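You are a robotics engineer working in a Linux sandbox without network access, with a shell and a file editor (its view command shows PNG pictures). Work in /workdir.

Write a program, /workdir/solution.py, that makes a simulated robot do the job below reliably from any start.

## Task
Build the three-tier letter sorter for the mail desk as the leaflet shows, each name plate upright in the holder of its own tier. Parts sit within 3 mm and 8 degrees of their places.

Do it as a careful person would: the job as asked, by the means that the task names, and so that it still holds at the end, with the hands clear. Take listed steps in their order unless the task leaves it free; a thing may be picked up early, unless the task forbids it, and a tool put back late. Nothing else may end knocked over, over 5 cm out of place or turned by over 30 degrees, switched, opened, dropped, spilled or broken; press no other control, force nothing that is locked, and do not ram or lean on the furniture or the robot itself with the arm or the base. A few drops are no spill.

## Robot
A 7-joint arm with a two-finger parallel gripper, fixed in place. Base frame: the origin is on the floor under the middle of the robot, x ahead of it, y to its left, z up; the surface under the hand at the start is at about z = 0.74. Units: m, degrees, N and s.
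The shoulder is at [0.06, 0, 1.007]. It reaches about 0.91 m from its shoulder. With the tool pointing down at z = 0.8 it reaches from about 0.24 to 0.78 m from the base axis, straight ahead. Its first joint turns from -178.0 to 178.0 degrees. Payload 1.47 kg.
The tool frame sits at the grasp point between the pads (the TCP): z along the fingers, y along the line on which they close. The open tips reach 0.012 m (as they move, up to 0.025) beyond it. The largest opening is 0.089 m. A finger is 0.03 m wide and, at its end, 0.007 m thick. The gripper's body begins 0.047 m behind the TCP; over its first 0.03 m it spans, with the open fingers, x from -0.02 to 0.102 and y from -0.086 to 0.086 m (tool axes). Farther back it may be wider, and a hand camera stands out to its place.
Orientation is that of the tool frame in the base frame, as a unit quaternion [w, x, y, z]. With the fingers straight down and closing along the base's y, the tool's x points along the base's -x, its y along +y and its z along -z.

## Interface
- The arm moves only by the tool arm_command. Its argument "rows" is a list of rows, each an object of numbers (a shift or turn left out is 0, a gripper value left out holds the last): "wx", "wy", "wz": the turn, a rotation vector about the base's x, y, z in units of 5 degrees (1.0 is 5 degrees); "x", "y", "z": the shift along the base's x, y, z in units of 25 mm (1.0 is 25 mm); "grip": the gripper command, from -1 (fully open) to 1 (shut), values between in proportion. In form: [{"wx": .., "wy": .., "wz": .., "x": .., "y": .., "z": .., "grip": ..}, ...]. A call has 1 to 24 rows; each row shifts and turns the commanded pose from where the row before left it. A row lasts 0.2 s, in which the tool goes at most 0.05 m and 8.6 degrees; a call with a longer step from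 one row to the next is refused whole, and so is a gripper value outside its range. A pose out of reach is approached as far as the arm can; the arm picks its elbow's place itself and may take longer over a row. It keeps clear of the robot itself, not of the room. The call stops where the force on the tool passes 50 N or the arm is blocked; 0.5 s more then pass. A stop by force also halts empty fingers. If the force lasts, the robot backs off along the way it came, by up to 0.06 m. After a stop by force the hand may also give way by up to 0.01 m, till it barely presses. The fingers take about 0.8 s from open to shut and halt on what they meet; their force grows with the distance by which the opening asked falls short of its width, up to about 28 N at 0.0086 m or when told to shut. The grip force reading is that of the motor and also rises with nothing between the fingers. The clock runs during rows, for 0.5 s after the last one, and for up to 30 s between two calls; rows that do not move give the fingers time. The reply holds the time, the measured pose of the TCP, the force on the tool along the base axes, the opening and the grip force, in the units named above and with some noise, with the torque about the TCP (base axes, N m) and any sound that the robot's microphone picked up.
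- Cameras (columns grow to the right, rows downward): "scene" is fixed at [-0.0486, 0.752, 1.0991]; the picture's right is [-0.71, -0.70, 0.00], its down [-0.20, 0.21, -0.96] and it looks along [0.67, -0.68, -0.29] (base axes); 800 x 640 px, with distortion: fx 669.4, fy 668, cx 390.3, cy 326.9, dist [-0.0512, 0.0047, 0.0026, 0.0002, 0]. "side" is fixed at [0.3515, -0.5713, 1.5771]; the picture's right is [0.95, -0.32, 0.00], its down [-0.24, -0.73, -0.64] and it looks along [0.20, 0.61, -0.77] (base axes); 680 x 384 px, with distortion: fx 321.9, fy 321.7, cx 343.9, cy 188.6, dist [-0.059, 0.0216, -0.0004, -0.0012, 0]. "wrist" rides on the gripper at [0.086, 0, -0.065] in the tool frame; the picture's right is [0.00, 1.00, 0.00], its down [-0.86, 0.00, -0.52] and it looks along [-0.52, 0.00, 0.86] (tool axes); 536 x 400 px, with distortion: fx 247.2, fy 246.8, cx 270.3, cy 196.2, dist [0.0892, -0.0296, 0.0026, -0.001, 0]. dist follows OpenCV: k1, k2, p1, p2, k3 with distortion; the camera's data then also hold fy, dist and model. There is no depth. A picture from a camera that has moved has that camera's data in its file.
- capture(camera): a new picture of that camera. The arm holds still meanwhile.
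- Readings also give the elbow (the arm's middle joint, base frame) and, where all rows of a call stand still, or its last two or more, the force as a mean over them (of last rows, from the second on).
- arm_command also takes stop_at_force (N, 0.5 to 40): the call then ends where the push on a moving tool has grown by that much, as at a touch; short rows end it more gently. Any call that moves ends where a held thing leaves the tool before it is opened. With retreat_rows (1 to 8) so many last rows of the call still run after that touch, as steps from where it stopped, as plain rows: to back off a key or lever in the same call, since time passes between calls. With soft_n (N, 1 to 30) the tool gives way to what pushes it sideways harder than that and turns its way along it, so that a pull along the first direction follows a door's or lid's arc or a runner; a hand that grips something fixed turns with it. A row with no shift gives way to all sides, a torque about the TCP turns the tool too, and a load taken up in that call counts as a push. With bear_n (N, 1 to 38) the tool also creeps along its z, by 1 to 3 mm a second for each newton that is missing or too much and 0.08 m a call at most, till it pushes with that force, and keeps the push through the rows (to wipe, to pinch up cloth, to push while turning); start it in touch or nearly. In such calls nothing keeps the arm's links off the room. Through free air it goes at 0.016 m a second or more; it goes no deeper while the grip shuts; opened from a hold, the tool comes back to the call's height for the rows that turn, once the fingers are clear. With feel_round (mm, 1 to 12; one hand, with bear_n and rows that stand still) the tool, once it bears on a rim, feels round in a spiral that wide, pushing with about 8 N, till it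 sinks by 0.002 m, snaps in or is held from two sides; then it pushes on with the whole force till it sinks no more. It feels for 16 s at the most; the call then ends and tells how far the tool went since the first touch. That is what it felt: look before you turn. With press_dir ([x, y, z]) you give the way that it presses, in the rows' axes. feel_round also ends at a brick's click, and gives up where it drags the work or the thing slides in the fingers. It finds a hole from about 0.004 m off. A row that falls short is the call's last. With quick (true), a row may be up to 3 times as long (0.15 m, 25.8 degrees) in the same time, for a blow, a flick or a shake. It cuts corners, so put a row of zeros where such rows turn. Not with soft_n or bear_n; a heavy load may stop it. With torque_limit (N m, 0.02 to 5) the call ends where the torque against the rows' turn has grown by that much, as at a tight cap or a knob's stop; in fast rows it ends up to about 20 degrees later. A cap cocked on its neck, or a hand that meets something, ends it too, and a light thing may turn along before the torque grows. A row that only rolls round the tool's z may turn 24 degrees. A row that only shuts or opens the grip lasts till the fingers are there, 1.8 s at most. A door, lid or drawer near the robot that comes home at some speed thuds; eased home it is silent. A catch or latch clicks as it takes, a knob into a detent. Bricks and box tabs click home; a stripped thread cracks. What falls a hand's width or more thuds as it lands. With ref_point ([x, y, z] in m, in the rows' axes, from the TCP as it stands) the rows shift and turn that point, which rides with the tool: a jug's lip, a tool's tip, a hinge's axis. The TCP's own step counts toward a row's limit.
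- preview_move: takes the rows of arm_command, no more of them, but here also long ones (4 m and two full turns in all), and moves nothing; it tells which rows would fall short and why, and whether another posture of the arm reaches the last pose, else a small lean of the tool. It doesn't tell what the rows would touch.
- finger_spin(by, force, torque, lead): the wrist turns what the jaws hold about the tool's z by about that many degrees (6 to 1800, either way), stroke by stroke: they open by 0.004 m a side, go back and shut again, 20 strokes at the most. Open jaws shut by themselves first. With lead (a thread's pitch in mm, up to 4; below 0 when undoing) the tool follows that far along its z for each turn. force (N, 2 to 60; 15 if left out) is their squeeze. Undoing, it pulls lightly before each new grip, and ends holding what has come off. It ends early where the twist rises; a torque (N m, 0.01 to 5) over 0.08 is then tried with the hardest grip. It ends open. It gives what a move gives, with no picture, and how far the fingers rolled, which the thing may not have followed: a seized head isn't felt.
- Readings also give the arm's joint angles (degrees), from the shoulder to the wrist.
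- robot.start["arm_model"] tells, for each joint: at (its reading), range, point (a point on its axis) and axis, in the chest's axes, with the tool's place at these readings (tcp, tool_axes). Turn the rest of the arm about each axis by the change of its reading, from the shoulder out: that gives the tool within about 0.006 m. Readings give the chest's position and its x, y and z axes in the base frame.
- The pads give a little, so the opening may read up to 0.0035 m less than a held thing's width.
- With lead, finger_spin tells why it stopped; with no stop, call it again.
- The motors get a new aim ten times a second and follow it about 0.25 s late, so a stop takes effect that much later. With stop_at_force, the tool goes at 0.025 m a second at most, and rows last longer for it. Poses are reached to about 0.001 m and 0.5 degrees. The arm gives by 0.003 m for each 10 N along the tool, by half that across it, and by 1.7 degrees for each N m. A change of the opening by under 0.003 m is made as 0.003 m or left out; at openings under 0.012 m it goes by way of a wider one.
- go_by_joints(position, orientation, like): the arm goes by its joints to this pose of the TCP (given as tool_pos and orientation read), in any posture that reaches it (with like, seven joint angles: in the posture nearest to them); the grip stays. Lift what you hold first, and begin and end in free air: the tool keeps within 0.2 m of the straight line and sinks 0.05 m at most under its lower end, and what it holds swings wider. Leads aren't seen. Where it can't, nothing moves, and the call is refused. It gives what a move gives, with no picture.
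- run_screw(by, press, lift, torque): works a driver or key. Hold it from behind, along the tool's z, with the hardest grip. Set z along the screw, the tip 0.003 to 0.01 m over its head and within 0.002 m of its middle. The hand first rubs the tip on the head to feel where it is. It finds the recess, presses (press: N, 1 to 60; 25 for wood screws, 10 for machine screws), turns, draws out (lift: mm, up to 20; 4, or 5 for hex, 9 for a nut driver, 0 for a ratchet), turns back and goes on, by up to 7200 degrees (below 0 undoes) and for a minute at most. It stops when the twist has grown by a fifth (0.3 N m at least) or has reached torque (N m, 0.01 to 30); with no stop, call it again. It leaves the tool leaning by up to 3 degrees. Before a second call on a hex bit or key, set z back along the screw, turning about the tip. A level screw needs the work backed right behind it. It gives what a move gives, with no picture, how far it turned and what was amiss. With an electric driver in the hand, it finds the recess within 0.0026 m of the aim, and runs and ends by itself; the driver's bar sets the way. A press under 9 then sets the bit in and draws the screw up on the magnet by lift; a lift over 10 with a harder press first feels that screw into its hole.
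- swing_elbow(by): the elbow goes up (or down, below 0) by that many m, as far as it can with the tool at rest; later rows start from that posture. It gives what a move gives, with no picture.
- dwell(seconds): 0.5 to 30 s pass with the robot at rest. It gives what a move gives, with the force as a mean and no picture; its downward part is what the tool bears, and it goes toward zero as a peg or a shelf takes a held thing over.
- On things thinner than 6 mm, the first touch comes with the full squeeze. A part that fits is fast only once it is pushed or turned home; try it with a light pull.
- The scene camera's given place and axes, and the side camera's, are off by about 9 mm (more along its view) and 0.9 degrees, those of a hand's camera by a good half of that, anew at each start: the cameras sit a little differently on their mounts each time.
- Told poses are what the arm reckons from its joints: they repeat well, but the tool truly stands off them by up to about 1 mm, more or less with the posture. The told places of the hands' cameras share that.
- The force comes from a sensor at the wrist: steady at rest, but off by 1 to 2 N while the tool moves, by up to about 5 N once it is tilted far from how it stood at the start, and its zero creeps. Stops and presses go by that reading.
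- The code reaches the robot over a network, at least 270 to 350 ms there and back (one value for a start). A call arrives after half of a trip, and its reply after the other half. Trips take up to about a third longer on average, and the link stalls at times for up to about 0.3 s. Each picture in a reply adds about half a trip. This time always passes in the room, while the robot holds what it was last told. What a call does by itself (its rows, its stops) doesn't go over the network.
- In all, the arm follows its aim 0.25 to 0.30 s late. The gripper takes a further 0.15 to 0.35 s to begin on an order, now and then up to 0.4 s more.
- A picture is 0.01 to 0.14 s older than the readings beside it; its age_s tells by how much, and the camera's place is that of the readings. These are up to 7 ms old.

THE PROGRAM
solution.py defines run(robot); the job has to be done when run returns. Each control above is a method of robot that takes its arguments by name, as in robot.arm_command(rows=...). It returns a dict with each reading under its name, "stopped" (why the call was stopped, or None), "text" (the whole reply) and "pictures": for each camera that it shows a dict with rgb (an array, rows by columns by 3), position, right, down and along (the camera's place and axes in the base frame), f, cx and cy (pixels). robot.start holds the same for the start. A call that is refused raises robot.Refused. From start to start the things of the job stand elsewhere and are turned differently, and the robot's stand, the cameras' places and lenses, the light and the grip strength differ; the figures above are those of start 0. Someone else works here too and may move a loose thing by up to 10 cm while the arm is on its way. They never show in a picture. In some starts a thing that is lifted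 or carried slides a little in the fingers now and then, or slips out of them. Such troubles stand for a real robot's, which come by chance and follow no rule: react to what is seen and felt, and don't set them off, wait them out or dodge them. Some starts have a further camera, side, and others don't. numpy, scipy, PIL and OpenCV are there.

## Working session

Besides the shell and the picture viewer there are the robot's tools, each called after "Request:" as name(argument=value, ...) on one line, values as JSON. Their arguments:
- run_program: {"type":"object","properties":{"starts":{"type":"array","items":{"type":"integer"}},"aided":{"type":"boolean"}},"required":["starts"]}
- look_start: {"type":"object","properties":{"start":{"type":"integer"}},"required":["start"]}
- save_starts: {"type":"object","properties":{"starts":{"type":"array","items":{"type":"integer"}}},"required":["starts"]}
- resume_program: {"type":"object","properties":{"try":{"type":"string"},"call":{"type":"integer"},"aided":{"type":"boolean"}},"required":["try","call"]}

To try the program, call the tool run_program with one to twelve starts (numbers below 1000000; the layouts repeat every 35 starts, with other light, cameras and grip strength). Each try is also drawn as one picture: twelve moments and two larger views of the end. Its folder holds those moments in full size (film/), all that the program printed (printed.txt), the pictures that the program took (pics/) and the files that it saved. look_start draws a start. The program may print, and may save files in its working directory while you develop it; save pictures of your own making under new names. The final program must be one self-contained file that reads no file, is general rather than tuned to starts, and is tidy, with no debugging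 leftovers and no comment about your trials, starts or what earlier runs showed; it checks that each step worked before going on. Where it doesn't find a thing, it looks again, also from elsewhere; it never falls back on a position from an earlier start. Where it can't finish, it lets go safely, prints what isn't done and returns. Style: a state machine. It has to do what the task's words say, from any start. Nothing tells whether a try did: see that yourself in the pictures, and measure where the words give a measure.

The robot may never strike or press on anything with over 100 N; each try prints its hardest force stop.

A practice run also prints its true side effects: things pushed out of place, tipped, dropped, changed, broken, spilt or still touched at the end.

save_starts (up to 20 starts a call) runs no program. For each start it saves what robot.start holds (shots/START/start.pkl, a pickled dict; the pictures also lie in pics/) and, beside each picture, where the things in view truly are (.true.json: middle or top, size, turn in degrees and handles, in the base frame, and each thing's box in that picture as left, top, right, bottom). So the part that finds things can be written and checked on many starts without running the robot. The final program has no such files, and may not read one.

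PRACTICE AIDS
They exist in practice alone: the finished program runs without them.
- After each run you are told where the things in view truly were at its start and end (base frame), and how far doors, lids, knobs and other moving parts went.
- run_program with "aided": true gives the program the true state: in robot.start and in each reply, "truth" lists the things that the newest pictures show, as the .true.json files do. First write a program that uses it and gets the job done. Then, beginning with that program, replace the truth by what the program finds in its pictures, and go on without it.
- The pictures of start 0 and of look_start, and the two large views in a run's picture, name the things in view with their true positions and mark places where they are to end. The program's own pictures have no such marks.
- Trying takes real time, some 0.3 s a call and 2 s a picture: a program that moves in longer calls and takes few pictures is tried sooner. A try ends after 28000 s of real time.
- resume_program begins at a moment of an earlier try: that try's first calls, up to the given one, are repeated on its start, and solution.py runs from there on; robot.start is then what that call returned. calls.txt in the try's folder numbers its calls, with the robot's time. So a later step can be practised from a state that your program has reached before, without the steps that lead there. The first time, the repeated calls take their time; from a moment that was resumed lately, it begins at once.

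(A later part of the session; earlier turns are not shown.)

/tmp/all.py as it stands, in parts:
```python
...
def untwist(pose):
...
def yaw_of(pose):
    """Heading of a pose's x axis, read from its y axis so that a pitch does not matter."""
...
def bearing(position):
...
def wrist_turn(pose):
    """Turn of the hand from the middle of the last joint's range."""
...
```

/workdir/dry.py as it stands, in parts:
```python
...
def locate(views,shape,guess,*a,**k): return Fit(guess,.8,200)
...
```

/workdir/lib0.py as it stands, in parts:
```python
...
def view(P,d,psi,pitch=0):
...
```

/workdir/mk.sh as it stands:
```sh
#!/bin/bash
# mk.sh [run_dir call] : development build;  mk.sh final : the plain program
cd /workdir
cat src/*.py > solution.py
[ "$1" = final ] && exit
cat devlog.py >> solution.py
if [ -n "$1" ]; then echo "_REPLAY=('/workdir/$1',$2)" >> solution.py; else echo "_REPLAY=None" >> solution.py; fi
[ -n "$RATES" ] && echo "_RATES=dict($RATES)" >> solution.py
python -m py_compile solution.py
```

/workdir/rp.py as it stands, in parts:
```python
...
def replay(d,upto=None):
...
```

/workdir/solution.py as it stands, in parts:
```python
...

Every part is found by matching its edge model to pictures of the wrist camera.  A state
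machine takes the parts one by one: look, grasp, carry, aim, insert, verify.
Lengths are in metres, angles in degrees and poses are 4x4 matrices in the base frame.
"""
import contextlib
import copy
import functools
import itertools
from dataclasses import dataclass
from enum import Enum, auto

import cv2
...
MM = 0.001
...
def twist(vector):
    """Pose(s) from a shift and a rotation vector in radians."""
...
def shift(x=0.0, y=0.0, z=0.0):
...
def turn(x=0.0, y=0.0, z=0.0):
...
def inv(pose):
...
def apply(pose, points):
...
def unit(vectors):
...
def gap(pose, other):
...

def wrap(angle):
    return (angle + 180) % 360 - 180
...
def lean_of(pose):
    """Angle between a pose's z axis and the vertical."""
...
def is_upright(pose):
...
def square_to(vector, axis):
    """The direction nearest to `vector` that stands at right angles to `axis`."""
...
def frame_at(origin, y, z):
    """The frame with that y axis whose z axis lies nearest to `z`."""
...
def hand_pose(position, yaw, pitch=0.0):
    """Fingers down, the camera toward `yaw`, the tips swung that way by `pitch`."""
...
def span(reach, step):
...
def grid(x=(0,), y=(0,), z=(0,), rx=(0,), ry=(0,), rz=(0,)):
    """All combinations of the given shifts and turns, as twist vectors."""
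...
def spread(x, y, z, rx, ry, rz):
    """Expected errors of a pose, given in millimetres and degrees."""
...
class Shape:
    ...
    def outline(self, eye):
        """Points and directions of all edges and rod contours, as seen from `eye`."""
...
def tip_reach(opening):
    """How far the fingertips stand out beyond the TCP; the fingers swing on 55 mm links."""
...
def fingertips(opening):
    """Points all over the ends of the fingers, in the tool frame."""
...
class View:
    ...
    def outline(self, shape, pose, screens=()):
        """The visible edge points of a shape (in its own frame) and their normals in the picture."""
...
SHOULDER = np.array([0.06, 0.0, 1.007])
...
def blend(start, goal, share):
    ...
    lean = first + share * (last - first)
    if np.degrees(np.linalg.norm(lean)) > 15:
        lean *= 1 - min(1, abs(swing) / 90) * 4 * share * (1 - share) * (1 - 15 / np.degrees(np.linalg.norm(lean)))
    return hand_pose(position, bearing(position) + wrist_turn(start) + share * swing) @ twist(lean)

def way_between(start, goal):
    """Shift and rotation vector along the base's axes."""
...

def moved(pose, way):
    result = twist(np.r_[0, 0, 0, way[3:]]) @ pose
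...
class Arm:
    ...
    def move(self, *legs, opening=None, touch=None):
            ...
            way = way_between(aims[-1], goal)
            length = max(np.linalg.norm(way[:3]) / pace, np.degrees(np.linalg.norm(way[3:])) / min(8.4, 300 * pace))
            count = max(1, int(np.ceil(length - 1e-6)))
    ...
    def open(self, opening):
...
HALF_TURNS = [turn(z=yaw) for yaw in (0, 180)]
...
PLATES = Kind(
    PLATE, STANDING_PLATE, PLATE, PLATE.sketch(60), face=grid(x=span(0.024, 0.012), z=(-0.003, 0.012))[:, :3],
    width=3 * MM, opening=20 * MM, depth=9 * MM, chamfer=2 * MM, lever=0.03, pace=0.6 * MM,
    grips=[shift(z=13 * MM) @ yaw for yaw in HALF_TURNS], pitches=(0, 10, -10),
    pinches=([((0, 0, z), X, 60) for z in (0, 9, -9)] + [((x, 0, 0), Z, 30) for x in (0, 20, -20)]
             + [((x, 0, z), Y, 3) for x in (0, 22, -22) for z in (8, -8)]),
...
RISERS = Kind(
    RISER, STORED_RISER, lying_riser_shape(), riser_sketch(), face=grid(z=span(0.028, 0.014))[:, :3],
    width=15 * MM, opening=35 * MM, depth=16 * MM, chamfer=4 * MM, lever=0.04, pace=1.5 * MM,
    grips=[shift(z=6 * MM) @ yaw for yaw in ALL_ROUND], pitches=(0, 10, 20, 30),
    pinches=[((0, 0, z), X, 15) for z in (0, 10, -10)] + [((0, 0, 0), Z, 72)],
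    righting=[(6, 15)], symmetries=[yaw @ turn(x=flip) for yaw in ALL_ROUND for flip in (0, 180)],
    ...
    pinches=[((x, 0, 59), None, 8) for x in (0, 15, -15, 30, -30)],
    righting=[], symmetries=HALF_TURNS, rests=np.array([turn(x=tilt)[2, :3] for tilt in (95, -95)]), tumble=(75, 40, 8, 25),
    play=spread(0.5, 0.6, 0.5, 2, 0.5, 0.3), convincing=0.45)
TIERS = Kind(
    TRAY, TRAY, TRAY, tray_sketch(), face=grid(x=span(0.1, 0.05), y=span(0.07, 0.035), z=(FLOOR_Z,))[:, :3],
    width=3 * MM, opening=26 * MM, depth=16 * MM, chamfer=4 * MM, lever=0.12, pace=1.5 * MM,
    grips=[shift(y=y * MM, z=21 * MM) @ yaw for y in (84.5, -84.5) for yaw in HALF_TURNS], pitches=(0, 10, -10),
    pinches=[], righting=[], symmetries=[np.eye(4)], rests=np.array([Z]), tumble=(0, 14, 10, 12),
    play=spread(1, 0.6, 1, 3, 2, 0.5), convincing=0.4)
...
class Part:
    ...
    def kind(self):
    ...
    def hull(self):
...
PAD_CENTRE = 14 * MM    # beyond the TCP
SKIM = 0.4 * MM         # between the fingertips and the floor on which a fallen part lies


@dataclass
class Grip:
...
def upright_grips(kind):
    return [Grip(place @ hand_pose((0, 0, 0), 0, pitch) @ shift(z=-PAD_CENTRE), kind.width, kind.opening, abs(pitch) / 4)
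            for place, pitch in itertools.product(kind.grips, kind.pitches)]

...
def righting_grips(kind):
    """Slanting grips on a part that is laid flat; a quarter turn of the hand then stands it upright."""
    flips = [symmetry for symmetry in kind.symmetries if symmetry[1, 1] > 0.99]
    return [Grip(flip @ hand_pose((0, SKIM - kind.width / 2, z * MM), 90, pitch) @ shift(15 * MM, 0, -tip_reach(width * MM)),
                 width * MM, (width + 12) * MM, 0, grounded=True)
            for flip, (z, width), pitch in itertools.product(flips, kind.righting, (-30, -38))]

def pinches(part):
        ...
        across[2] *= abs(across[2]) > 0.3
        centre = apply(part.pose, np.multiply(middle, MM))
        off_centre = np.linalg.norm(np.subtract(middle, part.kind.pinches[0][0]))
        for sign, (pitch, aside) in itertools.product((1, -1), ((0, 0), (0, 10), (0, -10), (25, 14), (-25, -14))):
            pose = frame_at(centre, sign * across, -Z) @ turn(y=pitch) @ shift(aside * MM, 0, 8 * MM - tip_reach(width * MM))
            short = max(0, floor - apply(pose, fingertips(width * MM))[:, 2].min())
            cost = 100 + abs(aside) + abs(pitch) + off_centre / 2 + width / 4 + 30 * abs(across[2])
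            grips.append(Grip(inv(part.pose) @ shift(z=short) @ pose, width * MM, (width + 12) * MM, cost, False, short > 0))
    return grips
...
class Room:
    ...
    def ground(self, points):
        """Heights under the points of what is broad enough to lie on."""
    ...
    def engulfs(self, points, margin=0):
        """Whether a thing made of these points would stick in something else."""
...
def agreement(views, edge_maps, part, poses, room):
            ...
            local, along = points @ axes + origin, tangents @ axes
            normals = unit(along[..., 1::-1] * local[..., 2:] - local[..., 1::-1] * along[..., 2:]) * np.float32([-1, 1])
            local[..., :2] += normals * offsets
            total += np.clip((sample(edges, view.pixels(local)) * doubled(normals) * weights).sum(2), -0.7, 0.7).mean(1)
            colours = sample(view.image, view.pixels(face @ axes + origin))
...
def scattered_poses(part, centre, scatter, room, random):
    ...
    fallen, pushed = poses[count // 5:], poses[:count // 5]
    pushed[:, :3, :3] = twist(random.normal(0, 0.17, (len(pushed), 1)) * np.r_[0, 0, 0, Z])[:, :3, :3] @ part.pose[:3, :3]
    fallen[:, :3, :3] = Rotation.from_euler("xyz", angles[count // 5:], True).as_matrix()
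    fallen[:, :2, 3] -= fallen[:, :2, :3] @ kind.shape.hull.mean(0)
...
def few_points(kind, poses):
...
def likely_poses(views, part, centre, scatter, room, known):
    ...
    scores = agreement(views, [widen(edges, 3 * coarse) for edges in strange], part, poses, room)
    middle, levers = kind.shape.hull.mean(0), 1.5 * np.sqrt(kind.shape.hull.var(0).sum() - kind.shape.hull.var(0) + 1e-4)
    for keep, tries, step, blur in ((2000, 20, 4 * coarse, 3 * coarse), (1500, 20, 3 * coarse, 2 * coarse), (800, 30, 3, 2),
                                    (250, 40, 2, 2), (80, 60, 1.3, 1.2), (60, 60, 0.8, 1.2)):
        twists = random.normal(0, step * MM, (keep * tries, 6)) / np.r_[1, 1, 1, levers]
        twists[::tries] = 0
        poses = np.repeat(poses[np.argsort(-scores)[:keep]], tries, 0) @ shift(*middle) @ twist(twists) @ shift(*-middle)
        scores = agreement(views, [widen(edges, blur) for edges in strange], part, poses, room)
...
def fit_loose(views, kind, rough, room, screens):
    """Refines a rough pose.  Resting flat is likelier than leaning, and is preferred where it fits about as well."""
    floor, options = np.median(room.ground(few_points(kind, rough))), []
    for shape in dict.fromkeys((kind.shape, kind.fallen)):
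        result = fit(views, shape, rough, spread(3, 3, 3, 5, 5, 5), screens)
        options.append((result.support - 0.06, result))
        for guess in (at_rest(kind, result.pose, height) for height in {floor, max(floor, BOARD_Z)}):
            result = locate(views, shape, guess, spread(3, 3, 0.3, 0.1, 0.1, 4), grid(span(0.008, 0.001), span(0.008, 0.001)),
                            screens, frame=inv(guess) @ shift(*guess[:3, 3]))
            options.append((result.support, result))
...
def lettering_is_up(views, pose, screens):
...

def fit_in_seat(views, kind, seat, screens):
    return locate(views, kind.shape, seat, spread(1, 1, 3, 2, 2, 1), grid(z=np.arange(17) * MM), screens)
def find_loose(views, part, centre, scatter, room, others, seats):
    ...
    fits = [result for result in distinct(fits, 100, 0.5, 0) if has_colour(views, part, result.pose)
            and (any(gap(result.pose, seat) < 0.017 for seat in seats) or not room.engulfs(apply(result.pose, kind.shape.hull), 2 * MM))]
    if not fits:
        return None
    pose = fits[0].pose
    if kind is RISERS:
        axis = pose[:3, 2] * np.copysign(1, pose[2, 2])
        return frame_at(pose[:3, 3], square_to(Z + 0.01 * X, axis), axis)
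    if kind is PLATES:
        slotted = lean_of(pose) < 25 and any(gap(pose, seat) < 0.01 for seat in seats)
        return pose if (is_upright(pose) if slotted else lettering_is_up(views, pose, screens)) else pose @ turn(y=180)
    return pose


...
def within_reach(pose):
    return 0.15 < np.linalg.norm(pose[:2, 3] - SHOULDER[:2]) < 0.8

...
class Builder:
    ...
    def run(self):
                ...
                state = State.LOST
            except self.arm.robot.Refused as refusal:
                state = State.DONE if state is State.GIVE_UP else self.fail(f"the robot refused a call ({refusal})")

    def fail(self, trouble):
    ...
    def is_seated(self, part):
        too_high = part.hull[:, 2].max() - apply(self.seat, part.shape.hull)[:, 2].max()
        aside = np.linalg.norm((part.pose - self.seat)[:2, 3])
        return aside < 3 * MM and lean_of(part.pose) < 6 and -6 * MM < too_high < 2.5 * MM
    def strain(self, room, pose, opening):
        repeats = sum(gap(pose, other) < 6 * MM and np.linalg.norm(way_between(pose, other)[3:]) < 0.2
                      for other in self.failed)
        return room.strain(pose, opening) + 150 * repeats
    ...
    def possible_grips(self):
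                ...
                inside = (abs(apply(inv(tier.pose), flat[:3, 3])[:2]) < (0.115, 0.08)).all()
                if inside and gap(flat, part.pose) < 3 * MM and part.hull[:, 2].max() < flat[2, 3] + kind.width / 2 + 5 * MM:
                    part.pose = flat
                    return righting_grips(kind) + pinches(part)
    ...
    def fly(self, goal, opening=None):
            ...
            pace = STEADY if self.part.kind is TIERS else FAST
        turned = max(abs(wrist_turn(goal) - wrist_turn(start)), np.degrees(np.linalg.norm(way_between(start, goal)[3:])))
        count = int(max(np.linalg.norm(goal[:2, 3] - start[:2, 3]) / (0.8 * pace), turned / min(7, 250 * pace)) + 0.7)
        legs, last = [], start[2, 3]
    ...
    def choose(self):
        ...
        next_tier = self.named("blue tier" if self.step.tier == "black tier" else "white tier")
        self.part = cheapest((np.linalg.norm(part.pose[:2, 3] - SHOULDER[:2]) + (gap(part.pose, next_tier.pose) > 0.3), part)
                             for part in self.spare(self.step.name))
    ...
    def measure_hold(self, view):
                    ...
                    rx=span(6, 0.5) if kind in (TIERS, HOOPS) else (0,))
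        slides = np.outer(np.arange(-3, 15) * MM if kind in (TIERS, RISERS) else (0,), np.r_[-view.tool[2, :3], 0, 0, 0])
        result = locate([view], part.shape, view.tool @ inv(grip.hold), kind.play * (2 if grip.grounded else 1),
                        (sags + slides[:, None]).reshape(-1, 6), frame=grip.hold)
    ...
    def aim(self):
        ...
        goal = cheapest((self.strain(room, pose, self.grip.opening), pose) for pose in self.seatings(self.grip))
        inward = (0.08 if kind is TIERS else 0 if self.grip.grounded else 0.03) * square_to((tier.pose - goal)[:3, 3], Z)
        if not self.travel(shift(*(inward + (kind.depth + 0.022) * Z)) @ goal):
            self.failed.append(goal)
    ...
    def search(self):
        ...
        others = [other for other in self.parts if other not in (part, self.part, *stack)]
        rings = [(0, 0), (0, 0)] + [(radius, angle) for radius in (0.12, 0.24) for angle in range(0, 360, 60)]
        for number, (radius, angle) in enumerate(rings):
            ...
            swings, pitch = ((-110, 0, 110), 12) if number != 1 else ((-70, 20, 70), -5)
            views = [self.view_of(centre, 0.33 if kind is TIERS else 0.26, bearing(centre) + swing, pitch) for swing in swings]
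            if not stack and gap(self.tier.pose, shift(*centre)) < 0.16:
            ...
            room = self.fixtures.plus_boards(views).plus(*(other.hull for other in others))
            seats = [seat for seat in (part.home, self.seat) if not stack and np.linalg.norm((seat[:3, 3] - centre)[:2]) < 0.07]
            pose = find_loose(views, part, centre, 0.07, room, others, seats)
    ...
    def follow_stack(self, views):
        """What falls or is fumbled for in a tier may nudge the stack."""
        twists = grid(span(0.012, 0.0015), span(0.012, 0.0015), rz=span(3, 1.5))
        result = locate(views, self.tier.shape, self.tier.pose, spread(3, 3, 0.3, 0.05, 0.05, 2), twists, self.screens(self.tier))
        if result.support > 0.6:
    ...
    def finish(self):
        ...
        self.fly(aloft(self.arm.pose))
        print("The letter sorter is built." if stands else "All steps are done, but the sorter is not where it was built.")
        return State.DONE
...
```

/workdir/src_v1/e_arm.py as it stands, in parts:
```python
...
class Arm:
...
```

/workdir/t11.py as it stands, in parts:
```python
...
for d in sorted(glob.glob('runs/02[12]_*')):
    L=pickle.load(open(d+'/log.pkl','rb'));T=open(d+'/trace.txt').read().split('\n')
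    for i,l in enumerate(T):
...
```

```bash
cd /workdir; python - <<'E'
def sub(f,a,b):
    f='src/'+f+'.py';s=open(f).read(); assert s.count(a)==1,(f,a,s.count(a)); open(f,'w').write(s.replace(a,b))
sub('a_head','''Every part is found by matching its edge model to pictures of the wrist camera.  A state
machine takes the parts one by one: look, grasp, carry, aim, insert, verify.
Lengths are in metres, angles in degrees and poses are 4x4 matrices in the base frame.
''','''Every part is found by matching its edge model to pictures of the wrist camera.
A state machine (class Builder, at the end) does the work:

    at first        SURVEY > TAKE_STOCK > CALIBRATE
    for each part   CHOOSE > INSPECT > GRASP > AIM > INSERT > RELEASE > VERIFY > TICK_OFF
    on trouble      PROBE (it does not go in), LOST (it slipped out), SEARCH (it is not
                    where it should be), SET_DOWN (it needs a better grip)
    at last         FINISH, or GIVE_UP

Lengths are in metres, angles in degrees and poses are 4x4 matrices in the base frame.
''')
sub('a_head','''def wrap(angle):''','''def gap_across(point, other):
    """The distance between two points as seen from above."""
    return np.linalg.norm(point[:2] - other[:2])


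def wrap(angle):''')
sub('f_kit','''    righting=[], symmetries=HALF_TURNS, rests=np.array([turn(x=tilt)[2, :3] for tilt in (95, -95)]), tumble=(75, 40, 8, 25),
    play=spread(0.5, 0.6, 0.5, 2, 0.5, 0.3), convincing=0.45)''','''    righting=[], symmetries=HALF_TURNS, rests=np.array([turn(x=tilt)[2, :3] for tilt in (95, -95)]),
    tumble=(75, 40, 8, 25), play=spread(0.5, 0.6, 0.5, 2, 0.5, 0.3), convincing=0.45)''')
sub('f_kit','''    return [Grip(place @ hand_pose((0, 0, 0), 0, pitch) @ shift(z=-PAD_CENTRE), kind.width, kind.opening, abs(pitch) / 4)
            for place, pitch in itertools.product(kind.grips, kind.pitches)]''','''    return [Grip(place @ hand_pose((0, 0, 0), 0, pitch) @ shift(z=-PAD_CENTRE), kind.width, kind.opening,
                 cost=abs(pitch) / 4) for place, pitch in itertools.product(kind.grips, kind.pitches)]''')
sub('f_kit','''    flips = [symmetry for symmetry in kind.symmetries if symmetry[1, 1] > 0.99]
    return [Grip(flip @ hand_pose((0, SKIM - kind.width / 2, z * MM), 90, pitch) @ shift(15 * MM, 0, -tip_reach(width * MM)),
                 width * MM, (width + 12) * MM, 0, grounded=True)
            for flip, (z, width), pitch in itertools.product(flips, kind.righting, (-30, -38))]''','''    grips, flips = [], [symmetry for symmetry in kind.symmetries if symmetry[1, 1] > 0.99]
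    for flip, (z, width), pitch in itertools.product(flips, np.multiply(kind.righting, MM), (-30, -38)):
        lower_corner = flip @ hand_pose((0, SKIM - kind.width / 2, z), 90, pitch)
        grips.append(Grip(lower_corner @ shift(15 * MM, 0, -tip_reach(width)), width, width + PLAY, 0, grounded=True))
    return grips''')
sub('f_kit','''SKIM = 0.4 * MM         # between the fingertips and the floor on which a fallen part lies
''','''SKIM = 0.4 * MM         # between the fingertips and the floor on which a fallen part lies
PLAY = 12 * MM          # by which the fingers open wider than a fallen part
''')
sub('f_kit','''        centre = apply(part.pose, np.multiply(middle, MM))
        off_centre''','''        centre, width = apply(part.pose, np.multiply(middle, MM)), width * MM
        off_centre''')
sub('f_kit','''            pose = frame_at(centre, sign * across, -Z) @ turn(y=pitch) @ shift(aside * MM, 0, 8 * MM - tip_reach(width * MM))
            short = max(0, floor - apply(pose, fingertips(width * MM))[:, 2].min())
            cost = 100 + abs(aside) + abs(pitch) + off_centre / 2 + width / 4 + 30 * abs(across[2])
            grips.append(Grip(inv(part.pose) @ shift(z=short) @ pose, width * MM, (width + 12) * MM, cost, False, short > 0))''','''            pose = frame_at(centre, sign * across, -Z) @ turn(y=pitch) @ shift(aside * MM, 0, 8 * MM - tip_reach(width))
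            short = max(0, floor - apply(pose, fingertips(width))[:, 2].min())
            cost = 100 + abs(aside) + abs(pitch) + off_centre / 2 + width / (4 * MM) + 30 * abs(across[2])
            grips.append(Grip(inv(part.pose) @ shift(z=short) @ pose, width, width + PLAY, cost,
                              ready=False, grounded=short > 0))''')
sub('f_kit','''            normals = unit(along[..., 1::-1] * local[..., 2:] - local[..., 1::-1] * along[..., 2:]) * np.float32([-1, 1])
''','''            normals = unit(along[..., 1::-1] * local[..., 2:] - local[..., 1::-1] * along[..., 2:])
            normals[..., 0] *= -1
''')
sub('f_kit','''    pushed[:, :3, :3] = twist(random.normal(0, 0.17, (len(pushed), 1)) * np.r_[0, 0, 0, Z])[:, :3, :3] @ part.pose[:3, :3]
''','''    swivels = Rotation.from_rotvec(random.normal(0, 0.17, (len(pushed), 1)) * Z)
    pushed[:, :3, :3] = swivels.as_matrix() @ part.pose[:3, :3]
''')
sub('f_kit','''    middle, levers = kind.shape.hull.mean(0), 1.5 * np.sqrt(kind.shape.hull.var(0).sum() - kind.shape.hull.var(0) + 1e-4)
    for keep, tries, step, blur in ((2000, 20, 4 * coarse, 3 * coarse), (1500, 20, 3 * coarse, 2 * coarse), (800, 30, 3, 2),
                                    (250, 40, 2, 2), (80, 60, 1.3, 1.2), (60, 60, 0.8, 1.2)):
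''','''    middle, variances = shift(*kind.shape.hull.mean(0)), kind.shape.hull.var(0)
    levers = 1.5 * np.sqrt(variances.sum() - variances + 1e-4)
    for keep, tries, step, blur in ((2000, 20, 4 * coarse, 3 * coarse), (1500, 20, 3 * coarse, 2 * coarse),
                                    (800, 30, 3, 2), (250, 40, 2, 2), (80, 60, 1.3, 1.2), (60, 60, 0.8, 1.2)):
''')
sub('f_kit','''@ shift(*middle) @ twist(twists) @ shift(*-middle)''','''@ middle @ twist(twists) @ inv(middle)''')
sub('f_kit','''    floor, options = np.median(room.ground(few_points(kind, rough))), []
''','''    floor, options = np.median(room.ground(few_points(kind, rough))), []
    nudges = grid(span(0.008, 0.001), span(0.008, 0.001))
''')
sub('f_kit','''            result = locate(views, shape, guess, spread(3, 3, 0.3, 0.1, 0.1, 4), grid(span(0.008, 0.001), span(0.008, 0.001)),
                            screens, frame=inv(guess) @ shift(*guess[:3, 3]))''','''            result = locate(views, shape, guess, spread(3, 3, 0.3, 0.1, 0.1, 4), nudges, screens,
                            frame=inv(guess) @ shift(*guess[:3, 3]))''')
sub('f_kit','''            and (any(gap(result.pose, seat) < 0.017 for seat in seats) or not room.engulfs(apply(result.pose, kind.shape.hull), 2 * MM))]
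    if not fits:
        return None
    pose = fits[0].pose
    if kind is RISERS:
        axis = pose[:3, 2] * np.copysign(1, pose[2, 2])
        return frame_at(pose[:3, 3], square_to(Z + 0.01 * X, axis), axis)
    if kind is PLATES:
        slotted = lean_of(pose) < 25 and any(gap(pose, seat) < 0.01 for seat in seats)
        return pose if (is_upright(pose) if slotted else lettering_is_up(views, pose, screens)) else pose @ turn(y=180)
    return pose
''','''            and (any(gap(result.pose, seat) < 0.017 for seat in seats)
                 or not room.engulfs(apply(result.pose, kind.shape.hull), 2 * MM))]
    return right_way_up(views, kind, fits[0].pose, seats, screens) if fits else None
''')
sub('f_kit','''def fit_in_seat(''','''def right_way_up(views, kind, pose, seats, screens):
    """Picks among the poses that give a part the same outline."""
    if kind is RISERS:
        axis = pose[:3, 2] * np.copysign(1, pose[2, 2])
        return frame_at(pose[:3, 3], square_to(Z + 0.01 * X, axis), axis)
    if kind is PLATES:
        slotted = lean_of(pose) < 25 and any(gap(pose, seat) < 0.01 for seat in seats)
        return pose if (is_upright(pose) if slotted else lettering_is_up(views, pose, screens)) else pose @ turn(y=180)
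    return pose


def fit_in_seat(''')
sub('e_arm','''def moved(pose, way):''','''def angle_of(way):
    return np.degrees(np.linalg.norm(way[3:]))


def moved(pose, way):''')
sub('e_arm','''    if np.degrees(np.linalg.norm(lean)) > 15:
        lean *= 1 - min(1, abs(swing) / 90) * 4 * share * (1 - share) * (1 - 15 / np.degrees(np.linalg.norm(lean)))
''','''    if angle_of(lean) > 15:
        midway = 4 * share * (1 - share)
        lean *= 1 - midway * min(1, abs(swing) / 90) * (1 - 15 / angle_of(lean))
''')
sub('e_arm','''np.degrees(np.linalg.norm(way[3:])) / min(8.4, 300 * pace))''','''angle_of(way) / min(8.4, 300 * pace))''')
sub('g_task','''                if inside and gap(flat, part.pose) < 3 * MM and part.hull[:, 2].max() < flat[2, 3] + kind.width / 2 + 5 * MM:
''','''                low = part.hull[:, 2].max() < flat[2, 3] + kind.width / 2 + 5 * MM
                if inside and low and gap(flat, part.pose) < 3 * MM:
''')
sub('g_task','''np.degrees(np.linalg.norm(way_between(start, goal)[3:])))
        count = int(max(np.linalg.norm(goal[:2, 3] - start[:2, 3]) / (0.8 * pace),''','''angle_of(way_between(start, goal)))
        count = int(max(gap_across(start[:, 3], goal[:, 3]) / (0.8 * pace),''')
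sub('g_task','''        self.part = cheapest((np.linalg.norm(part.pose[:2, 3] - SHOULDER[:2]) + (gap(part.pose, next_tier.pose) > 0.3), part)''','''        self.part = cheapest((gap_across(part.pose[:, 3], SHOULDER) + (gap(part.pose, next_tier.pose) > 0.3), part)''')
sub('g_task','''0.15 < np.linalg.norm(pose[:2, 3] - SHOULDER[:2]) < 0.8''','''0.15 < gap_across(pose[:, 3], SHOULDER) < 0.8''')
sub('g_task','''aside = np.linalg.norm((part.pose - self.seat)[:2, 3])''','''aside = gap_across(part.pose[:, 3], self.seat[:, 3])''')
sub('g_task','''gap(pose, other) < 6 * MM and np.linalg.norm(way_between(pose, other)[3:]) < 0.2
                      for other in self.failed)''','''gap(pose, other) < 6 * MM and angle_of(way_between(pose, other)) < 12 for other in self.failed)''')
sub('g_task','''        slides = np.outer(np.arange(-3, 15) * MM if kind in (TIERS, RISERS) else (0,), np.r_[-view.tool[2, :3], 0, 0, 0])
''','''        downward = np.r_[-view.tool[2, :3], 0, 0, 0]
        slides = np.outer(np.arange(-3, 15) * MM if kind in (TIERS, RISERS) else (0,), downward)
''')
sub('g_task','''        inward = (0.08 if kind is TIERS else 0 if self.grip.grounded else 0.03) * square_to((tier.pose - goal)[:3, 3], Z)
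        if not self.travel(shift(*(inward + (kind.depth + 0.022) * Z)) @ goal):''','''        inward = square_to((tier.pose - goal)[:3, 3], Z)
        clear_of_seat = (0.08 if kind is TIERS else 0 if self.grip.grounded else 0.03) * inward
        if not self.travel(shift(*(clear_of_seat + (kind.depth + 0.022) * Z)) @ goal):''')
sub('g_task','''        rings = [(0, 0), (0, 0)] +''','''        distance = 0.33 if kind is TIERS else 0.26
        rings = [(0, 0), (0, 0)] +''')
sub('g_task','''self.view_of(centre, 0.33 if kind is TIERS else 0.26, bearing''','''self.view_of(centre, distance, bearing''')
sub('g_task','''if not stack and np.linalg.norm((seat[:3, 3] - centre)[:2]) < 0.07]''','''if not stack and gap_across(seat[:, 3], centre) < 0.07]''')
sub('g_task','''        twists = grid(span(0.012, 0.0015), span(0.012, 0.0015), rz=span(3, 1.5))
        result = locate(views, self.tier.shape, self.tier.pose, spread(3, 3, 0.3, 0.05, 0.05, 2), twists, self.screens(self.tier))''','''        tier, twists = self.tier, grid(span(0.012, 0.0015), span(0.012, 0.0015), rz=span(3, 1.5))
        result = locate(views, tier.shape, tier.pose, spread(3, 3, 0.3, 0.05, 0.05, 2), twists, self.screens(tier))''')
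sub('g_task','''"All steps are done, but the sorter is not where it was built."''','''"All steps are done, but the sorter has been moved."''')
sub('g_task','''            except self.arm.robot.Refused as refusal:
                state = State.DONE if state is State.GIVE_UP else self.fail(f"the robot refused a call ({refusal})")
''','''            except (self.arm.robot.Refused, ValueError, cv2.error) as error:
                state = State.DONE if state is State.GIVE_UP else self.fail(f"{state.name} failed ({error})")
''')
E
awk 'length>120{print FILENAME":"FNR": "$0}' src/*.py; ./mk.sh; cat dry.py | head -30; grep -n "^# -----" solution.py
```

```text
from dev import *
class Fake:
    def __init__(s,st): s.start=st; s.T=tool_pose(st); s.w=0.0888; s.t=0; s.minreach=1; s.maxturn=0
    def rep(s):
        x,y,z,w=Rotation.from_matrix(s.T[:3,:3]).as_quat()
        return dict(tool_pos=s.T[:3,3].tolist(),orientation=[w,x,y,z],grip_width=s.w,stopped=None,ft_force=[0,0,0],**{'joint angles':[0]*7})
    def arm_command(s,rows,**k):
        assert 1<=len(rows)<=24
        for r in rows:
            v=np.r_[[r.get(a,0)*.025 for a in'xyz'],np.radians([r.get('w'+a,0)*5 for a in'xyz'])]
            assert np.linalg.norm(v[:3])<=.05 and np.linalg.norm(v[3:])<=np.radians(8.6)
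            s.T=moved(s.T,v); s.minreach=min(s.minreach,reach_margin(s.T)); s.maxturn=max(s.maxturn,abs(wrist_turn(s.T)))
            if 'grip' in r: s.w=(1-r['grip'])/2*.0888 if r['grip']<1 else s.b.grip.width
            if k.get('stop_at_force')==6 and s.T[2,3]<s.b.nearest_seating()[2,3]: break
        s.t+=.2*len(rows)+.9
        return s.rep()
def locate(views,shape,guess,*a,**k): return Fit(guess,.8,200)
import dev; dev.locate=locate
class VV: pass
def setup(s):
    st=pickle.load(open(f'shots/{s}/start.pkl','rb'));F=Fake(st);F.T=hand_pose((.5,.1,1.1),0);st.update(F.rep());b=Builder(F);F.b=b
    def look(): v=VV();v.tool=F.T;return v
    b.arm.look=look
    for t in truth(s):
        n=t['name'].split();c=t['centre']
        if n[-1]=='tier': P=Part(n[0]+' tier',true_tray(t),TRAY,true_tray(t),n[0]=='black')
        elif n[-1]=='riser': P=Part('riser',shift(*c),STORED_RISER,None)
        elif n[-1]=='hoop': P=Part('hoop',shift(*c[:2],.75)@turn(z=t['yaw']+90),STORED_HOOP,None)
        else: P=Part(n[0]+' plate',shift(*c)@turn(z=t['yaw']+(90 if t['size'][0]<.01 else 0)),STANDING_PLATE,None)
        P.home=P.pose;b.parts.append(P)
31:# ---------------------------------------------------------------- poses
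140:# ---------------------------------------------------------------- shapes
410:# ---------------------------------------------------------------- pictures
552:# ---------------------------------------------------------------- fitting shapes to pictures
649:# ---------------------------------------------------------------- finding things
795:# ---------------------------------------------------------------- the arm
981:# ---------------------------------------------------------------- the kit and the leaflet
1090:# ---------------------------------------------------------------- grips
1167:# ---------------------------------------------------------------- the room
1232:# ---------------------------------------------------------------- finding a part that may lie anyhow
1383:# ---------------------------------------------------------------- the state machine
```

```bash
cd /workdir; cat > t20.py <<'E'
import rp,sys
from rp import *
def blend0(start, goal, share):
    position = start[:3, 3] + share * (goal[:3, 3] - start[:3, 3])
    yaw = bearing(position) + wrist_turn(start) + share * (wrist_turn(goal) - wrist_turn(start))
    first, last = (untwist(inv(hand_pose(pose[:3, 3], yaw_of(pose))) @ pose) for pose in (start, goal))
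    return hand_pose(position, yaw) @ twist(first + share * (last - first))
rp.blend=blend0
d=sys.argv[1];L,b=replay(d)
old=open(d+'/trace.txt').read().strip().split('\n')
diff=[(a,c) for a,c in zip(old,TRACE) if a.strip()!=c.strip()]
print(len(old),len(TRACE),len(diff),diff[:3],b.trouble)
E
(timeout 560 python t20.py runs/026_start134 & timeout 560 python t20.py runs/026_start133; wait) 2>&1 | cut -c1-900
```

```text
559 559 0 [] 
565 565 0 [] 
```

```bash
cd /workdir; rm -rf src_030; cp -r src src_030; RATES="riser=0.2,plate=0.35,hoop=0.4,tier=0.3" ./mk.sh; tail -3 solution.py
```

```text
        _pk.dump(r.log, open('log.pkl', 'wb')); open('trace.txt', 'w').write('\n'.join(_TRACE) + '\n')
_REPLAY=None
_RATES=dict(riser=0.2,plate=0.35,hoop=0.4,tier=0.3)
```

Request:
run_program(starts=[112,70,99,48,121,130], aided=true)

```text
start 112: the program ran to its end; ended at 1407 s after 401 calls; force stops 0; side effects: sorter plate0 on the floor; visit towel was pushed out of place; picture: runs/031_start112/film.png
truly, at the start (base frame, m): black letter tier middle [0.483, 0.075, 0.76], turned -88.0 degrees; blue letter tier middle [0.527, 0.314, 0.768], turned -90.0 degrees; tier riser middle [0.455, 0.488, 0.786], turned -90.0 degrees; tier riser middle [0.51, 0.488, 0.786], turned -90.0 degrees; tier riser middle [0.565, 0.488, 0.786], turned -90.0 degrees; tier riser middle [0.62, 0.488, 0.786], turned -90.0 degrees; carrying hoop middle [0.358, 0.31, 0.781], turned 0.0 degrees; red name plate middle [0.358, 0.478, 0.763], turned -90.0 degrees; yellow name plate middle [0.403, 0.478, 0.763], turned -90.0 degrees; white letter tier middle [0.529, -0.17, 0.768], turned -93.0 degrees; tier riser middle [0.448, -0.341, 0.786], turned -93.0 degrees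; tier riser middle [0.503, -0.343, 0.786], turned -93.0 degrees; tier riser middle [0.558, -0.346, 0.786], turned -93.0 degrees; tier riser middle [0.613, -0.349, 0.786], turned -93.0 degrees; carrying hoop middle [0.36, -0.158, 0.781], turned -3.0 degrees; green name plate middle [0.369, -0.327, 0.763], turned -93.0 degrees
truly, at the end (base frame, m): black letter tier middle [0.487, 0.076, 0.76], turned -87.0 degrees; blue letter tier middle [0.527, 0.314, 0.768], turned -90.0 degrees; tier riser middle [0.455, 0.488, 0.786], turned -90.0 degrees; tier riser middle [0.51, 0.488, 0.786], turned -90.0 degrees; tier riser middle [0.565, 0.488, 0.786], turned -90.0 degrees; tier riser middle [0.62, 0.488, 0.786], turned -90.0 degrees; carrying hoop middle [0.358, 0.31, 0.781], turned 0.0 degrees; yellow name plate middle [0.403, 0.478, 0.763], turned -90.0 degrees; white letter tier middle [0.529, -0.17, 0.768], turned -93.0 degrees; tier riser middle [0.448, -0.341, 0.786], turned -93.0 degrees; tier riser middle [0.503, -0.343, 0.786], turned -93.0 degrees; tier riser middle [0.558, -0.346, 0.786], turned -93.0 degrees; tier riser middle [0.613, -0.349, 0.786], turned -93.0 degrees; carrying hoop middle [0.36, -0.158, 0.781], turned -3.0 degrees; green name plate middle [0.369, -0.327, 0.763], turned -93.0 degrees; red-striped towel middle [0.628, 0.177, 0.764], its own corners [[0.752, 0.314, 0.741], [0.67, 0.207, 0.742], [0.53, 0.039, 0.745], [0.614, 0.295, 0.753]], 34% lying open
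Setback: the red plate has slipped out of the fingers.
Setback: the red plate has to be taken afresh.
Setback: the red plate has to be taken afresh.
Setback: the fingers did not get hold of the red plate.
Setback: the fingers did not get hold of the red plate.
Setback: the fingers did not get hold of the red plate.
Setback: the fingers did not get hold of the red plate.
Setback: the fingers did not get hold of the red plate.
Setback: the fingers did not get hold of the red plate.
Setback: the fingers did not get hold of the red plate.
Setback: the fingers did not get hold of the red plate.
Setback: the fingers did not get hold of the red plate.
Setback: the fingers did not get hold of the red plate.
Setback: the fingers did not get hold of the red plate.
Stopped: the fingers did not get hold of the red plate. Not done: red plate onto the black tier; riser onto the black tier; riser onto the black tier; riser onto the black tier; riser onto the black tier; blue tier onto the black tier; yellow plate onto the blue tier; riser onto the blue tier; riser onto the blue tier; riser onto the blue tier; riser onto the blue tier; white tier onto the blue tier; green plate onto the white tier; hoop onto the white tier; hoop onto the white tier.

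start 70: the program ran to its end; ended at 1151 s after 430 calls; force stops 0; side effects: none; picture: runs/031_start70/film.png
truly, at the start (base frame, m): black letter tier middle [0.586, 0.065, 0.76], turned -92.0 degrees; blue letter tier middle [0.573, 0.315, 0.768], turned 91.0 degrees; tier riser middle [0.505, 0.488, 0.786], turned -90.0 degrees; tier riser middle [0.56, 0.488, 0.786], turned -90.0 degrees; tier riser middle [0.615, 0.488, 0.786], turned -90.0 degrees; tier riser middle [0.67, 0.488, 0.786], turned -90.0 degrees; carrying hoop middle [0.408, 0.31, 0.781], turned 0.0 degrees; red name plate middle [0.408, 0.478, 0.763], turned -90.0 degrees; yellow name plate middle [0.453, 0.478, 0.763], turned -90.0 degrees; white letter tier middle [0.577, -0.174, 0.768], turned -90.0 degrees; tier riser middle [0.505, -0.348, 0.786], turned -90.0 degrees; tier riser middle [0.56, -0.348, 0.786], turned -90.0 degrees; tier riser middle [0.615, -0.348, 0.786], turned -90.0 degrees; tier riser middle [0.67, -0.348, 0.786], turned -90.0 degrees; carrying hoop middle [0.408, -0.17, 0.781], turned 0.0 degrees; green name plate middle [0.425, -0.338, 0.763], turned -90.0 degrees
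truly, at the end (base frame, m): black letter tier middle [0.584, 0.065, 0.76], turned -92.0 degrees; blue letter tier middle [0.585, 0.066, 0.84], turned -92.0 degrees; tier riser middle [0.678, 0.156, 0.8], turned -62.0 degrees; tier riser middle [0.671, -0.032, 0.8], turned -122.0 degrees; tier riser middle [0.508, 0.162, 0.8], turned 16.0 degrees; tier riser middle [0.501, -0.026, 0.8], turned 23.0 degrees; carrying hoop middle [0.587, -0.028, 0.955], turned -92.0 degrees; red name plate middle [0.464, 0.07, 0.759], turned -92.0 degrees; yellow name plate middle [0.464, 0.07, 0.839], turned -92.0 degrees; white letter tier middle [0.585, 0.066, 0.92], turned -92.0 degrees; tier riser middle [0.679, 0.156, 0.88], turned -34.0 degrees; tier riser middle [0.672, -0.032, 0.88], turned -62.0 degrees; tier riser middle [0.509, 0.163, 0.88], turned -34.0 degrees; tier riser middle [0.501, -0.025, 0.88], turned -62.0 degrees; carrying hoop middle [0.58, 0.098, 0.91], turned -85.0 degrees; green name plate middle [0.466, 0.07, 0.919], turned 88.0 degrees
Setback: the riser has slipped out of the fingers.
Setback: the riser has to be taken afresh.
Setback: the riser did not go in as expected.
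Setback: the riser did not go in as expected.
Setback: the riser did not go in as expected.
Setback: the riser did not go in as expected.
Setback: the riser has to be taken afresh.
Setback: the hoop has slipped out of the fingers.
The letter sorter is built.

start 99: the program ran to its end; ended at 977 s after 368 calls; force stops 0; side effects: none; picture: runs/031_start99/film.png
truly, at the start (base frame, m): black letter tier middle [0.564, 0.005, 0.76], turned -90.0 degrees; blue letter tier middle [0.577, 0.264, 0.768], turned -90.0 degrees; tier riser middle [0.505, 0.438, 0.786], turned -90.0 degrees; tier riser middle [0.56, 0.438, 0.786], turned -90.0 degrees; tier riser middle [0.615, 0.438, 0.786], turned -90.0 degrees; tier riser middle [0.67, 0.438, 0.786], turned -90.0 degrees; carrying hoop middle [0.408, 0.26, 0.781], turned 0.0 degrees; red name plate middle [0.408, 0.428, 0.763], turned -90.0 degrees; yellow name plate middle [0.453, 0.428, 0.763], turned -90.0 degrees; white letter tier middle [0.577, -0.224, 0.768], turned -90.0 degrees; tier riser middle [0.505, -0.398, 0.786], turned -90.0 degrees; tier riser middle [0.56, -0.398, 0.786], turned -90.0 degrees; tier riser middle [0.615, -0.398, 0.786], turned -90.0 degrees; tier riser middle [0.67, -0.398, 0.786], turned -90.0 degrees; carrying hoop middle [0.408, -0.22, 0.781], turned 0.0 degrees; green name plate middle [0.425, -0.388, 0.763], turned -90.0 degrees
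truly, at the end (base frame, m): black letter tier middle [0.564, 0.004, 0.76], turned -90.0 degrees; blue letter tier middle [0.565, 0.004, 0.84], turned -90.0 degrees; tier riser middle [0.654, 0.098, 0.8], turned -90.0 degrees; tier riser middle [0.654, -0.09, 0.8], turned -149.0 degrees; tier riser middle [0.484, 0.098, 0.8], turned -120.0 degrees; tier riser middle [0.484, -0.09, 0.8], turned -120.0 degrees; carrying hoop middle [0.571, -0.091, 0.955], turned -90.0 degrees; red name plate middle [0.444, 0.004, 0.759], turned 90.0 degrees; yellow name plate middle [0.445, 0.004, 0.839], turned -90.0 degrees; white letter tier middle [0.566, 0.004, 0.92], turned -90.0 degrees; tier riser middle [0.655, 0.098, 0.88], turned -59.0 degrees; tier riser middle [0.655, -0.09, 0.88], turned -59.0 degrees; tier riser middle [0.485, 0.098, 0.88], turned -59.0 degrees; tier riser middle [0.485, -0.09, 0.88], turned -60.0 degrees; carrying hoop middle [0.571, 0.098, 0.955], turned 90.0 degrees; green name plate middle [0.446, 0.004, 0.919], turned 90.0 degrees
Setback: the red plate has slipped out of the fingers.
Setback: the red plate has to be taken afresh.
Setback: the blue tier has slipped out of the fingers.
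Setback: the yellow plate has slipped out of the fingers.
Setback: the hoop has slipped out of the fingers.
Setback: the hoop has to be taken afresh.
The letter sorter is built.

start 48: the program ran to its end; ended at 1345 s after 464 calls; force stops 0; side effects: none; picture: runs/031_start48/film.png
truly, at the start (base frame, m): black letter tier middle [0.351, 0.177, 0.76], turned 93.0 degrees; blue letter tier middle [0.427, 0.414, 0.768], turned -90.0 degrees; tier riser middle [0.355, 0.588, 0.786], turned -90.0 degrees; tier riser middle [0.41, 0.588, 0.786], turned -90.0 degrees; tier riser middle [0.465, 0.588, 0.786], turned -90.0 degrees; tier riser middle [0.52, 0.588, 0.786], turned -90.0 degrees; carrying hoop middle [0.258, 0.41, 0.781], turned 0.0 degrees; red name plate middle [0.258, 0.578, 0.763], turned -90.0 degrees; yellow name plate middle [0.303, 0.578, 0.763], turned -90.0 degrees; white letter tier middle [0.405, -0.074, 0.768], turned 2.0 degrees; tier riser middle [0.355, -0.248, 0.786], turned -90.0 degrees; tier riser middle [0.41, -0.248, 0.786], turned -90.0 degrees; tier riser middle [0.465, -0.248, 0.786], turned -90.0 degrees; tier riser middle [0.52, -0.248, 0.786], turned -90.0 degrees; carrying hoop middle [0.258, -0.07, 0.781], turned 0.0 degrees; green name plate middle [0.275, -0.238, 0.763], turned -90.0 degrees
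truly, at the end (base frame, m): black letter tier middle [0.352, 0.177, 0.76], turned 93.0 degrees; blue letter tier middle [0.353, 0.177, 0.84], turned 94.0 degrees; tier riser middle [0.268, 0.078, 0.8], turned 149.0 degrees; tier riser middle [0.256, 0.265, 0.8], turned -60.0 degrees; tier riser middle [0.438, 0.088, 0.8], turned -117.0 degrees; tier riser middle [0.427, 0.275, 0.8], turned -117.0 degrees; carrying hoop middle [0.354, 0.083, 0.955], turned -86.0 degrees; red name plate middle [0.472, 0.184, 0.759], turned -87.0 degrees; yellow name plate middle [0.472, 0.184, 0.839], turned -86.0 degrees; white letter tier middle [0.353, 0.177, 0.92], turned 94.0 degrees; tier riser middle [0.269, 0.077, 0.88], turned -26.0 degrees; tier riser middle [0.257, 0.265, 0.88], turned 5.0 degrees; tier riser middle [0.439, 0.088, 0.88], turned -56.0 degrees; tier riser middle [0.427, 0.276, 0.88], turned -24.0 degrees; carrying hoop middle [0.323, 0.145, 0.91], turned -96.0 degrees; green name plate middle [0.474, 0.184, 0.919], turned -86.0 degrees
Setback: the green plate has slipped out of the fingers.
Setback: the green plate has slipped out of the fingers.
Setback: the hoop has slipped out of the fingers.
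Setback: the hoop has slipped out of the fingers.
Setback: the fingers did not get hold of the hoop.
Setback: the fingers did not get hold of the hoop.
Setback: the fingers did not get hold of the hoop.
Setback: the fingers did not get hold of the hoop.
Setback: the fingers did not get hold of the hoop.
Setback: the fingers did not get hold of the hoop.
Setback: the fingers did not get hold of the hoop.
Setback: the fingers did not get hold of the hoop.
Setback: the fingers did not get hold of the hoop.
Setback: the fingers did not get hold of the hoop.
Setback: the fingers did not get hold of the hoop.
Setback: the fingers did not get hold of the hoop.
Stopped: the fingers did not get hold of the hoop. Not done: hoop onto the white tier.

start 121: the program ran to its end; ended at 1493 s after 495 calls; force stops 0; side effects: none; picture: runs/031_start121/film.png
truly, at the start (base frame, m): black letter tier middle [0.472, 0.067, 0.76], turned -88.0 degrees; blue letter tier middle [0.473, 0.305, 0.768], turned -90.0 degrees; tier riser middle [0.4, 0.479, 0.786], turned -90.0 degrees; tier riser middle [0.455, 0.479, 0.786], turned -90.0 degrees; tier riser middle [0.51, 0.48, 0.786], turned -90.0 degrees; tier riser middle [0.565, 0.48, 0.786], turned -90.0 degrees; carrying hoop middle [0.305, 0.3, 0.781], turned 0.0 degrees; red name plate middle [0.303, 0.468, 0.763], turned -90.0 degrees; yellow name plate middle [0.348, 0.468, 0.763], turned -90.0 degrees; white letter tier middle [0.483, -0.17, 0.768], turned -89.0 degrees; tier riser middle [0.414, -0.345, 0.786], turned -89.0 degrees; tier riser middle [0.469, -0.345, 0.786], turned -89.0 degrees; tier riser middle [0.524, -0.344, 0.786], turned -89.0 degrees; tier riser middle [0.579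, -0.343, 0.786], turned -89.0 degrees; carrying hoop middle [0.315, -0.169, 0.781], turned 1.0 degrees; green name plate middle [0.334, -0.336, 0.763], turned -89.0 degrees
truly, at the end (base frame, m): black letter tier middle [0.472, 0.068, 0.76], turned -88.0 degrees; blue letter tier middle [0.472, 0.068, 0.84], turned -88.0 degrees; tier riser middle [0.559, 0.165, 0.8], turned -88.0 degrees; tier riser middle [0.565, -0.023, 0.8], turned 37.0 degrees; tier riser middle [0.389, 0.159, 0.8], turned 110.0 degrees; tier riser middle [0.395, -0.029, 0.8], turned -119.0 degrees; carrying hoop middle [0.305, 0.3, 0.781], turned 0.0 degrees; red name plate middle [0.353, 0.064, 0.759], turned -88.0 degrees; yellow name plate middle [0.353, 0.063, 0.839], turned -88.0 degrees; white letter tier middle [0.485, -0.171, 0.768], turned -89.0 degrees; tier riser middle [0.559, 0.165, 0.88], turned 14.0 degrees; tier riser middle [0.572, -0.242, 0.759], turned -79.0 degrees; tier riser middle [0.524, -0.344, 0.786], turned -89.0 degrees; tier riser middle [0.579, -0.343, 0.786], turned -89.0 degrees; carrying hoop middle [0.315, -0.169, 0.781], turned 1.0 degrees; green name plate middle [0.334, -0.336, 0.763], turned -89.0 degrees
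Setback: the riser has slipped out of the fingers.
Setback: the riser has slipped out of the fingers.
Setback: the fingers did not get hold of the riser.
Setback: the fingers did not get hold of the riser.
Setback: the riser has to be taken afresh.
Setback: the riser has slipped out of the fingers.
Setback: the riser has to be taken afresh.
Setback: the riser has slipped out of the fingers.
Setback: the fingers did not get hold of the riser.
Setback: the fingers did not get hold of the riser.
Setback: the fingers did not get hold of the riser.
Setback: the fingers did not get hold of the riser.
Setback: the fingers did not get hold of the riser.
Setback: the fingers did not get hold of the riser.
Setback: the fingers did not get hold of the riser.
Setback: the fingers did not get hold of the riser.
Setback: the fingers did not get hold of the riser.
Setback: the fingers did not get hold of the riser.
Setback: the fingers did not get hold of the riser.
Setback: the fingers did not get hold of the riser.
Setback: the fingers did not get hold of the riser.
Stopped: the fingers did not get hold of the riser. Not done: riser onto the blue tier; riser onto the blue tier; riser onto the blue tier; white tier onto the blue tier; green plate onto the white tier; hoop onto the white tier; hoop onto the white tier.

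start 130: the program ran to its end; ended at 1807 s after 585 calls; force stops 0; side effects: none; picture: runs/031_start130/film.png
truly, at the start (base frame, m): black letter tier middle [0.479, 0.067, 0.76], turned 85.0 degrees; blue letter tier middle [0.577, 0.314, 0.768], turned -90.0 degrees; tier riser middle [0.505, 0.488, 0.786], turned -90.0 degrees; tier riser middle [0.56, 0.488, 0.786], turned -90.0 degrees; tier riser middle [0.615, 0.488, 0.786], turned -90.0 degrees; tier riser middle [0.67, 0.488, 0.786], turned -90.0 degrees; carrying hoop middle [0.408, 0.31, 0.781], turned 0.0 degrees; red name plate middle [0.408, 0.478, 0.763], turned -90.0 degrees; yellow name plate middle [0.453, 0.478, 0.763], turned -90.0 degrees; white letter tier middle [0.577, -0.174, 0.768], turned -90.0 degrees; tier riser middle [0.505, -0.348, 0.786], turned -90.0 degrees; tier riser middle [0.56, -0.348, 0.786], turned -90.0 degrees; tier riser middle [0.615, -0.348, 0.786], turned -90.0 degrees; tier riser middle [0.67, -0.348, 0.786], turned -90.0 degrees; carrying hoop middle [0.408, -0.17, 0.781], turned 0.0 degrees; green name plate middle [0.425, -0.338, 0.763], turned -90.0 degrees
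truly, at the end (base frame, m): black letter tier middle [0.48, 0.067, 0.76], turned 85.0 degrees; blue letter tier middle [0.48, 0.068, 0.84], turned 85.0 degrees; tier riser middle [0.382, -0.018, 0.8], turned -126.0 degrees; tier riser middle [0.398, 0.169, 0.8], turned -96.0 degrees; tier riser middle [0.551, -0.033, 0.8], turned 150.0 degrees; tier riser middle [0.567, 0.154, 0.8], turned -95.0 degrees; carrying hoop middle [0.408, 0.31, 0.781], turned 0.0 degrees; red name plate middle [0.599, 0.058, 0.759], turned -95.0 degrees; yellow name plate middle [0.6, 0.058, 0.839], turned -95.0 degrees; white letter tier middle [0.575, -0.16, 0.768], turned -93.0 degrees; tier riser middle [0.383, -0.018, 0.88], turned 6.0 degrees; tier riser middle [0.513, -0.252, 0.779], turned -72.0 degrees; tier riser middle [0.399, 0.169, 0.88], turned -35.0 degrees; tier riser middle [0.552, -0.033, 0.88], turned -65.0 degrees; carrying hoop middle [0.408, -0.17, 0.781], turned 0.0 degrees; green name plate middle [0.425, -0.338, 0.763], turned -90.0 degrees
Setback: the riser has slipped out of the fingers.
Setback: the riser has to be taken afresh.
Setback: the riser has slipped out of the fingers.
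Setback: the fingers did not get hold of the riser.
Setback: the riser has to be taken afresh.
Setback: the riser has slipped out of the fingers.
Setback: the fingers did not get hold of the riser.
Setback: the fingers did not get hold of the riser.
Setback: the fingers did not get hold of the riser.
Setback: the fingers did not get hold of the riser.
Setback: the fingers did not get hold of the riser.
Setback: the fingers did not get hold of the riser.
Setback: the fingers did not get hold of the riser.
Setback: the fingers did not get hold of the riser.
Setback: the fingers did not get hold of the riser.
Setback: the riser was not found again.
Setback: no riser is known.
Stopped: no riser was found. Not done: riser onto the blue tier; white tier onto the blue tier; green plate onto the white tier; hoop onto the white tier; hoop onto the white tier.
```

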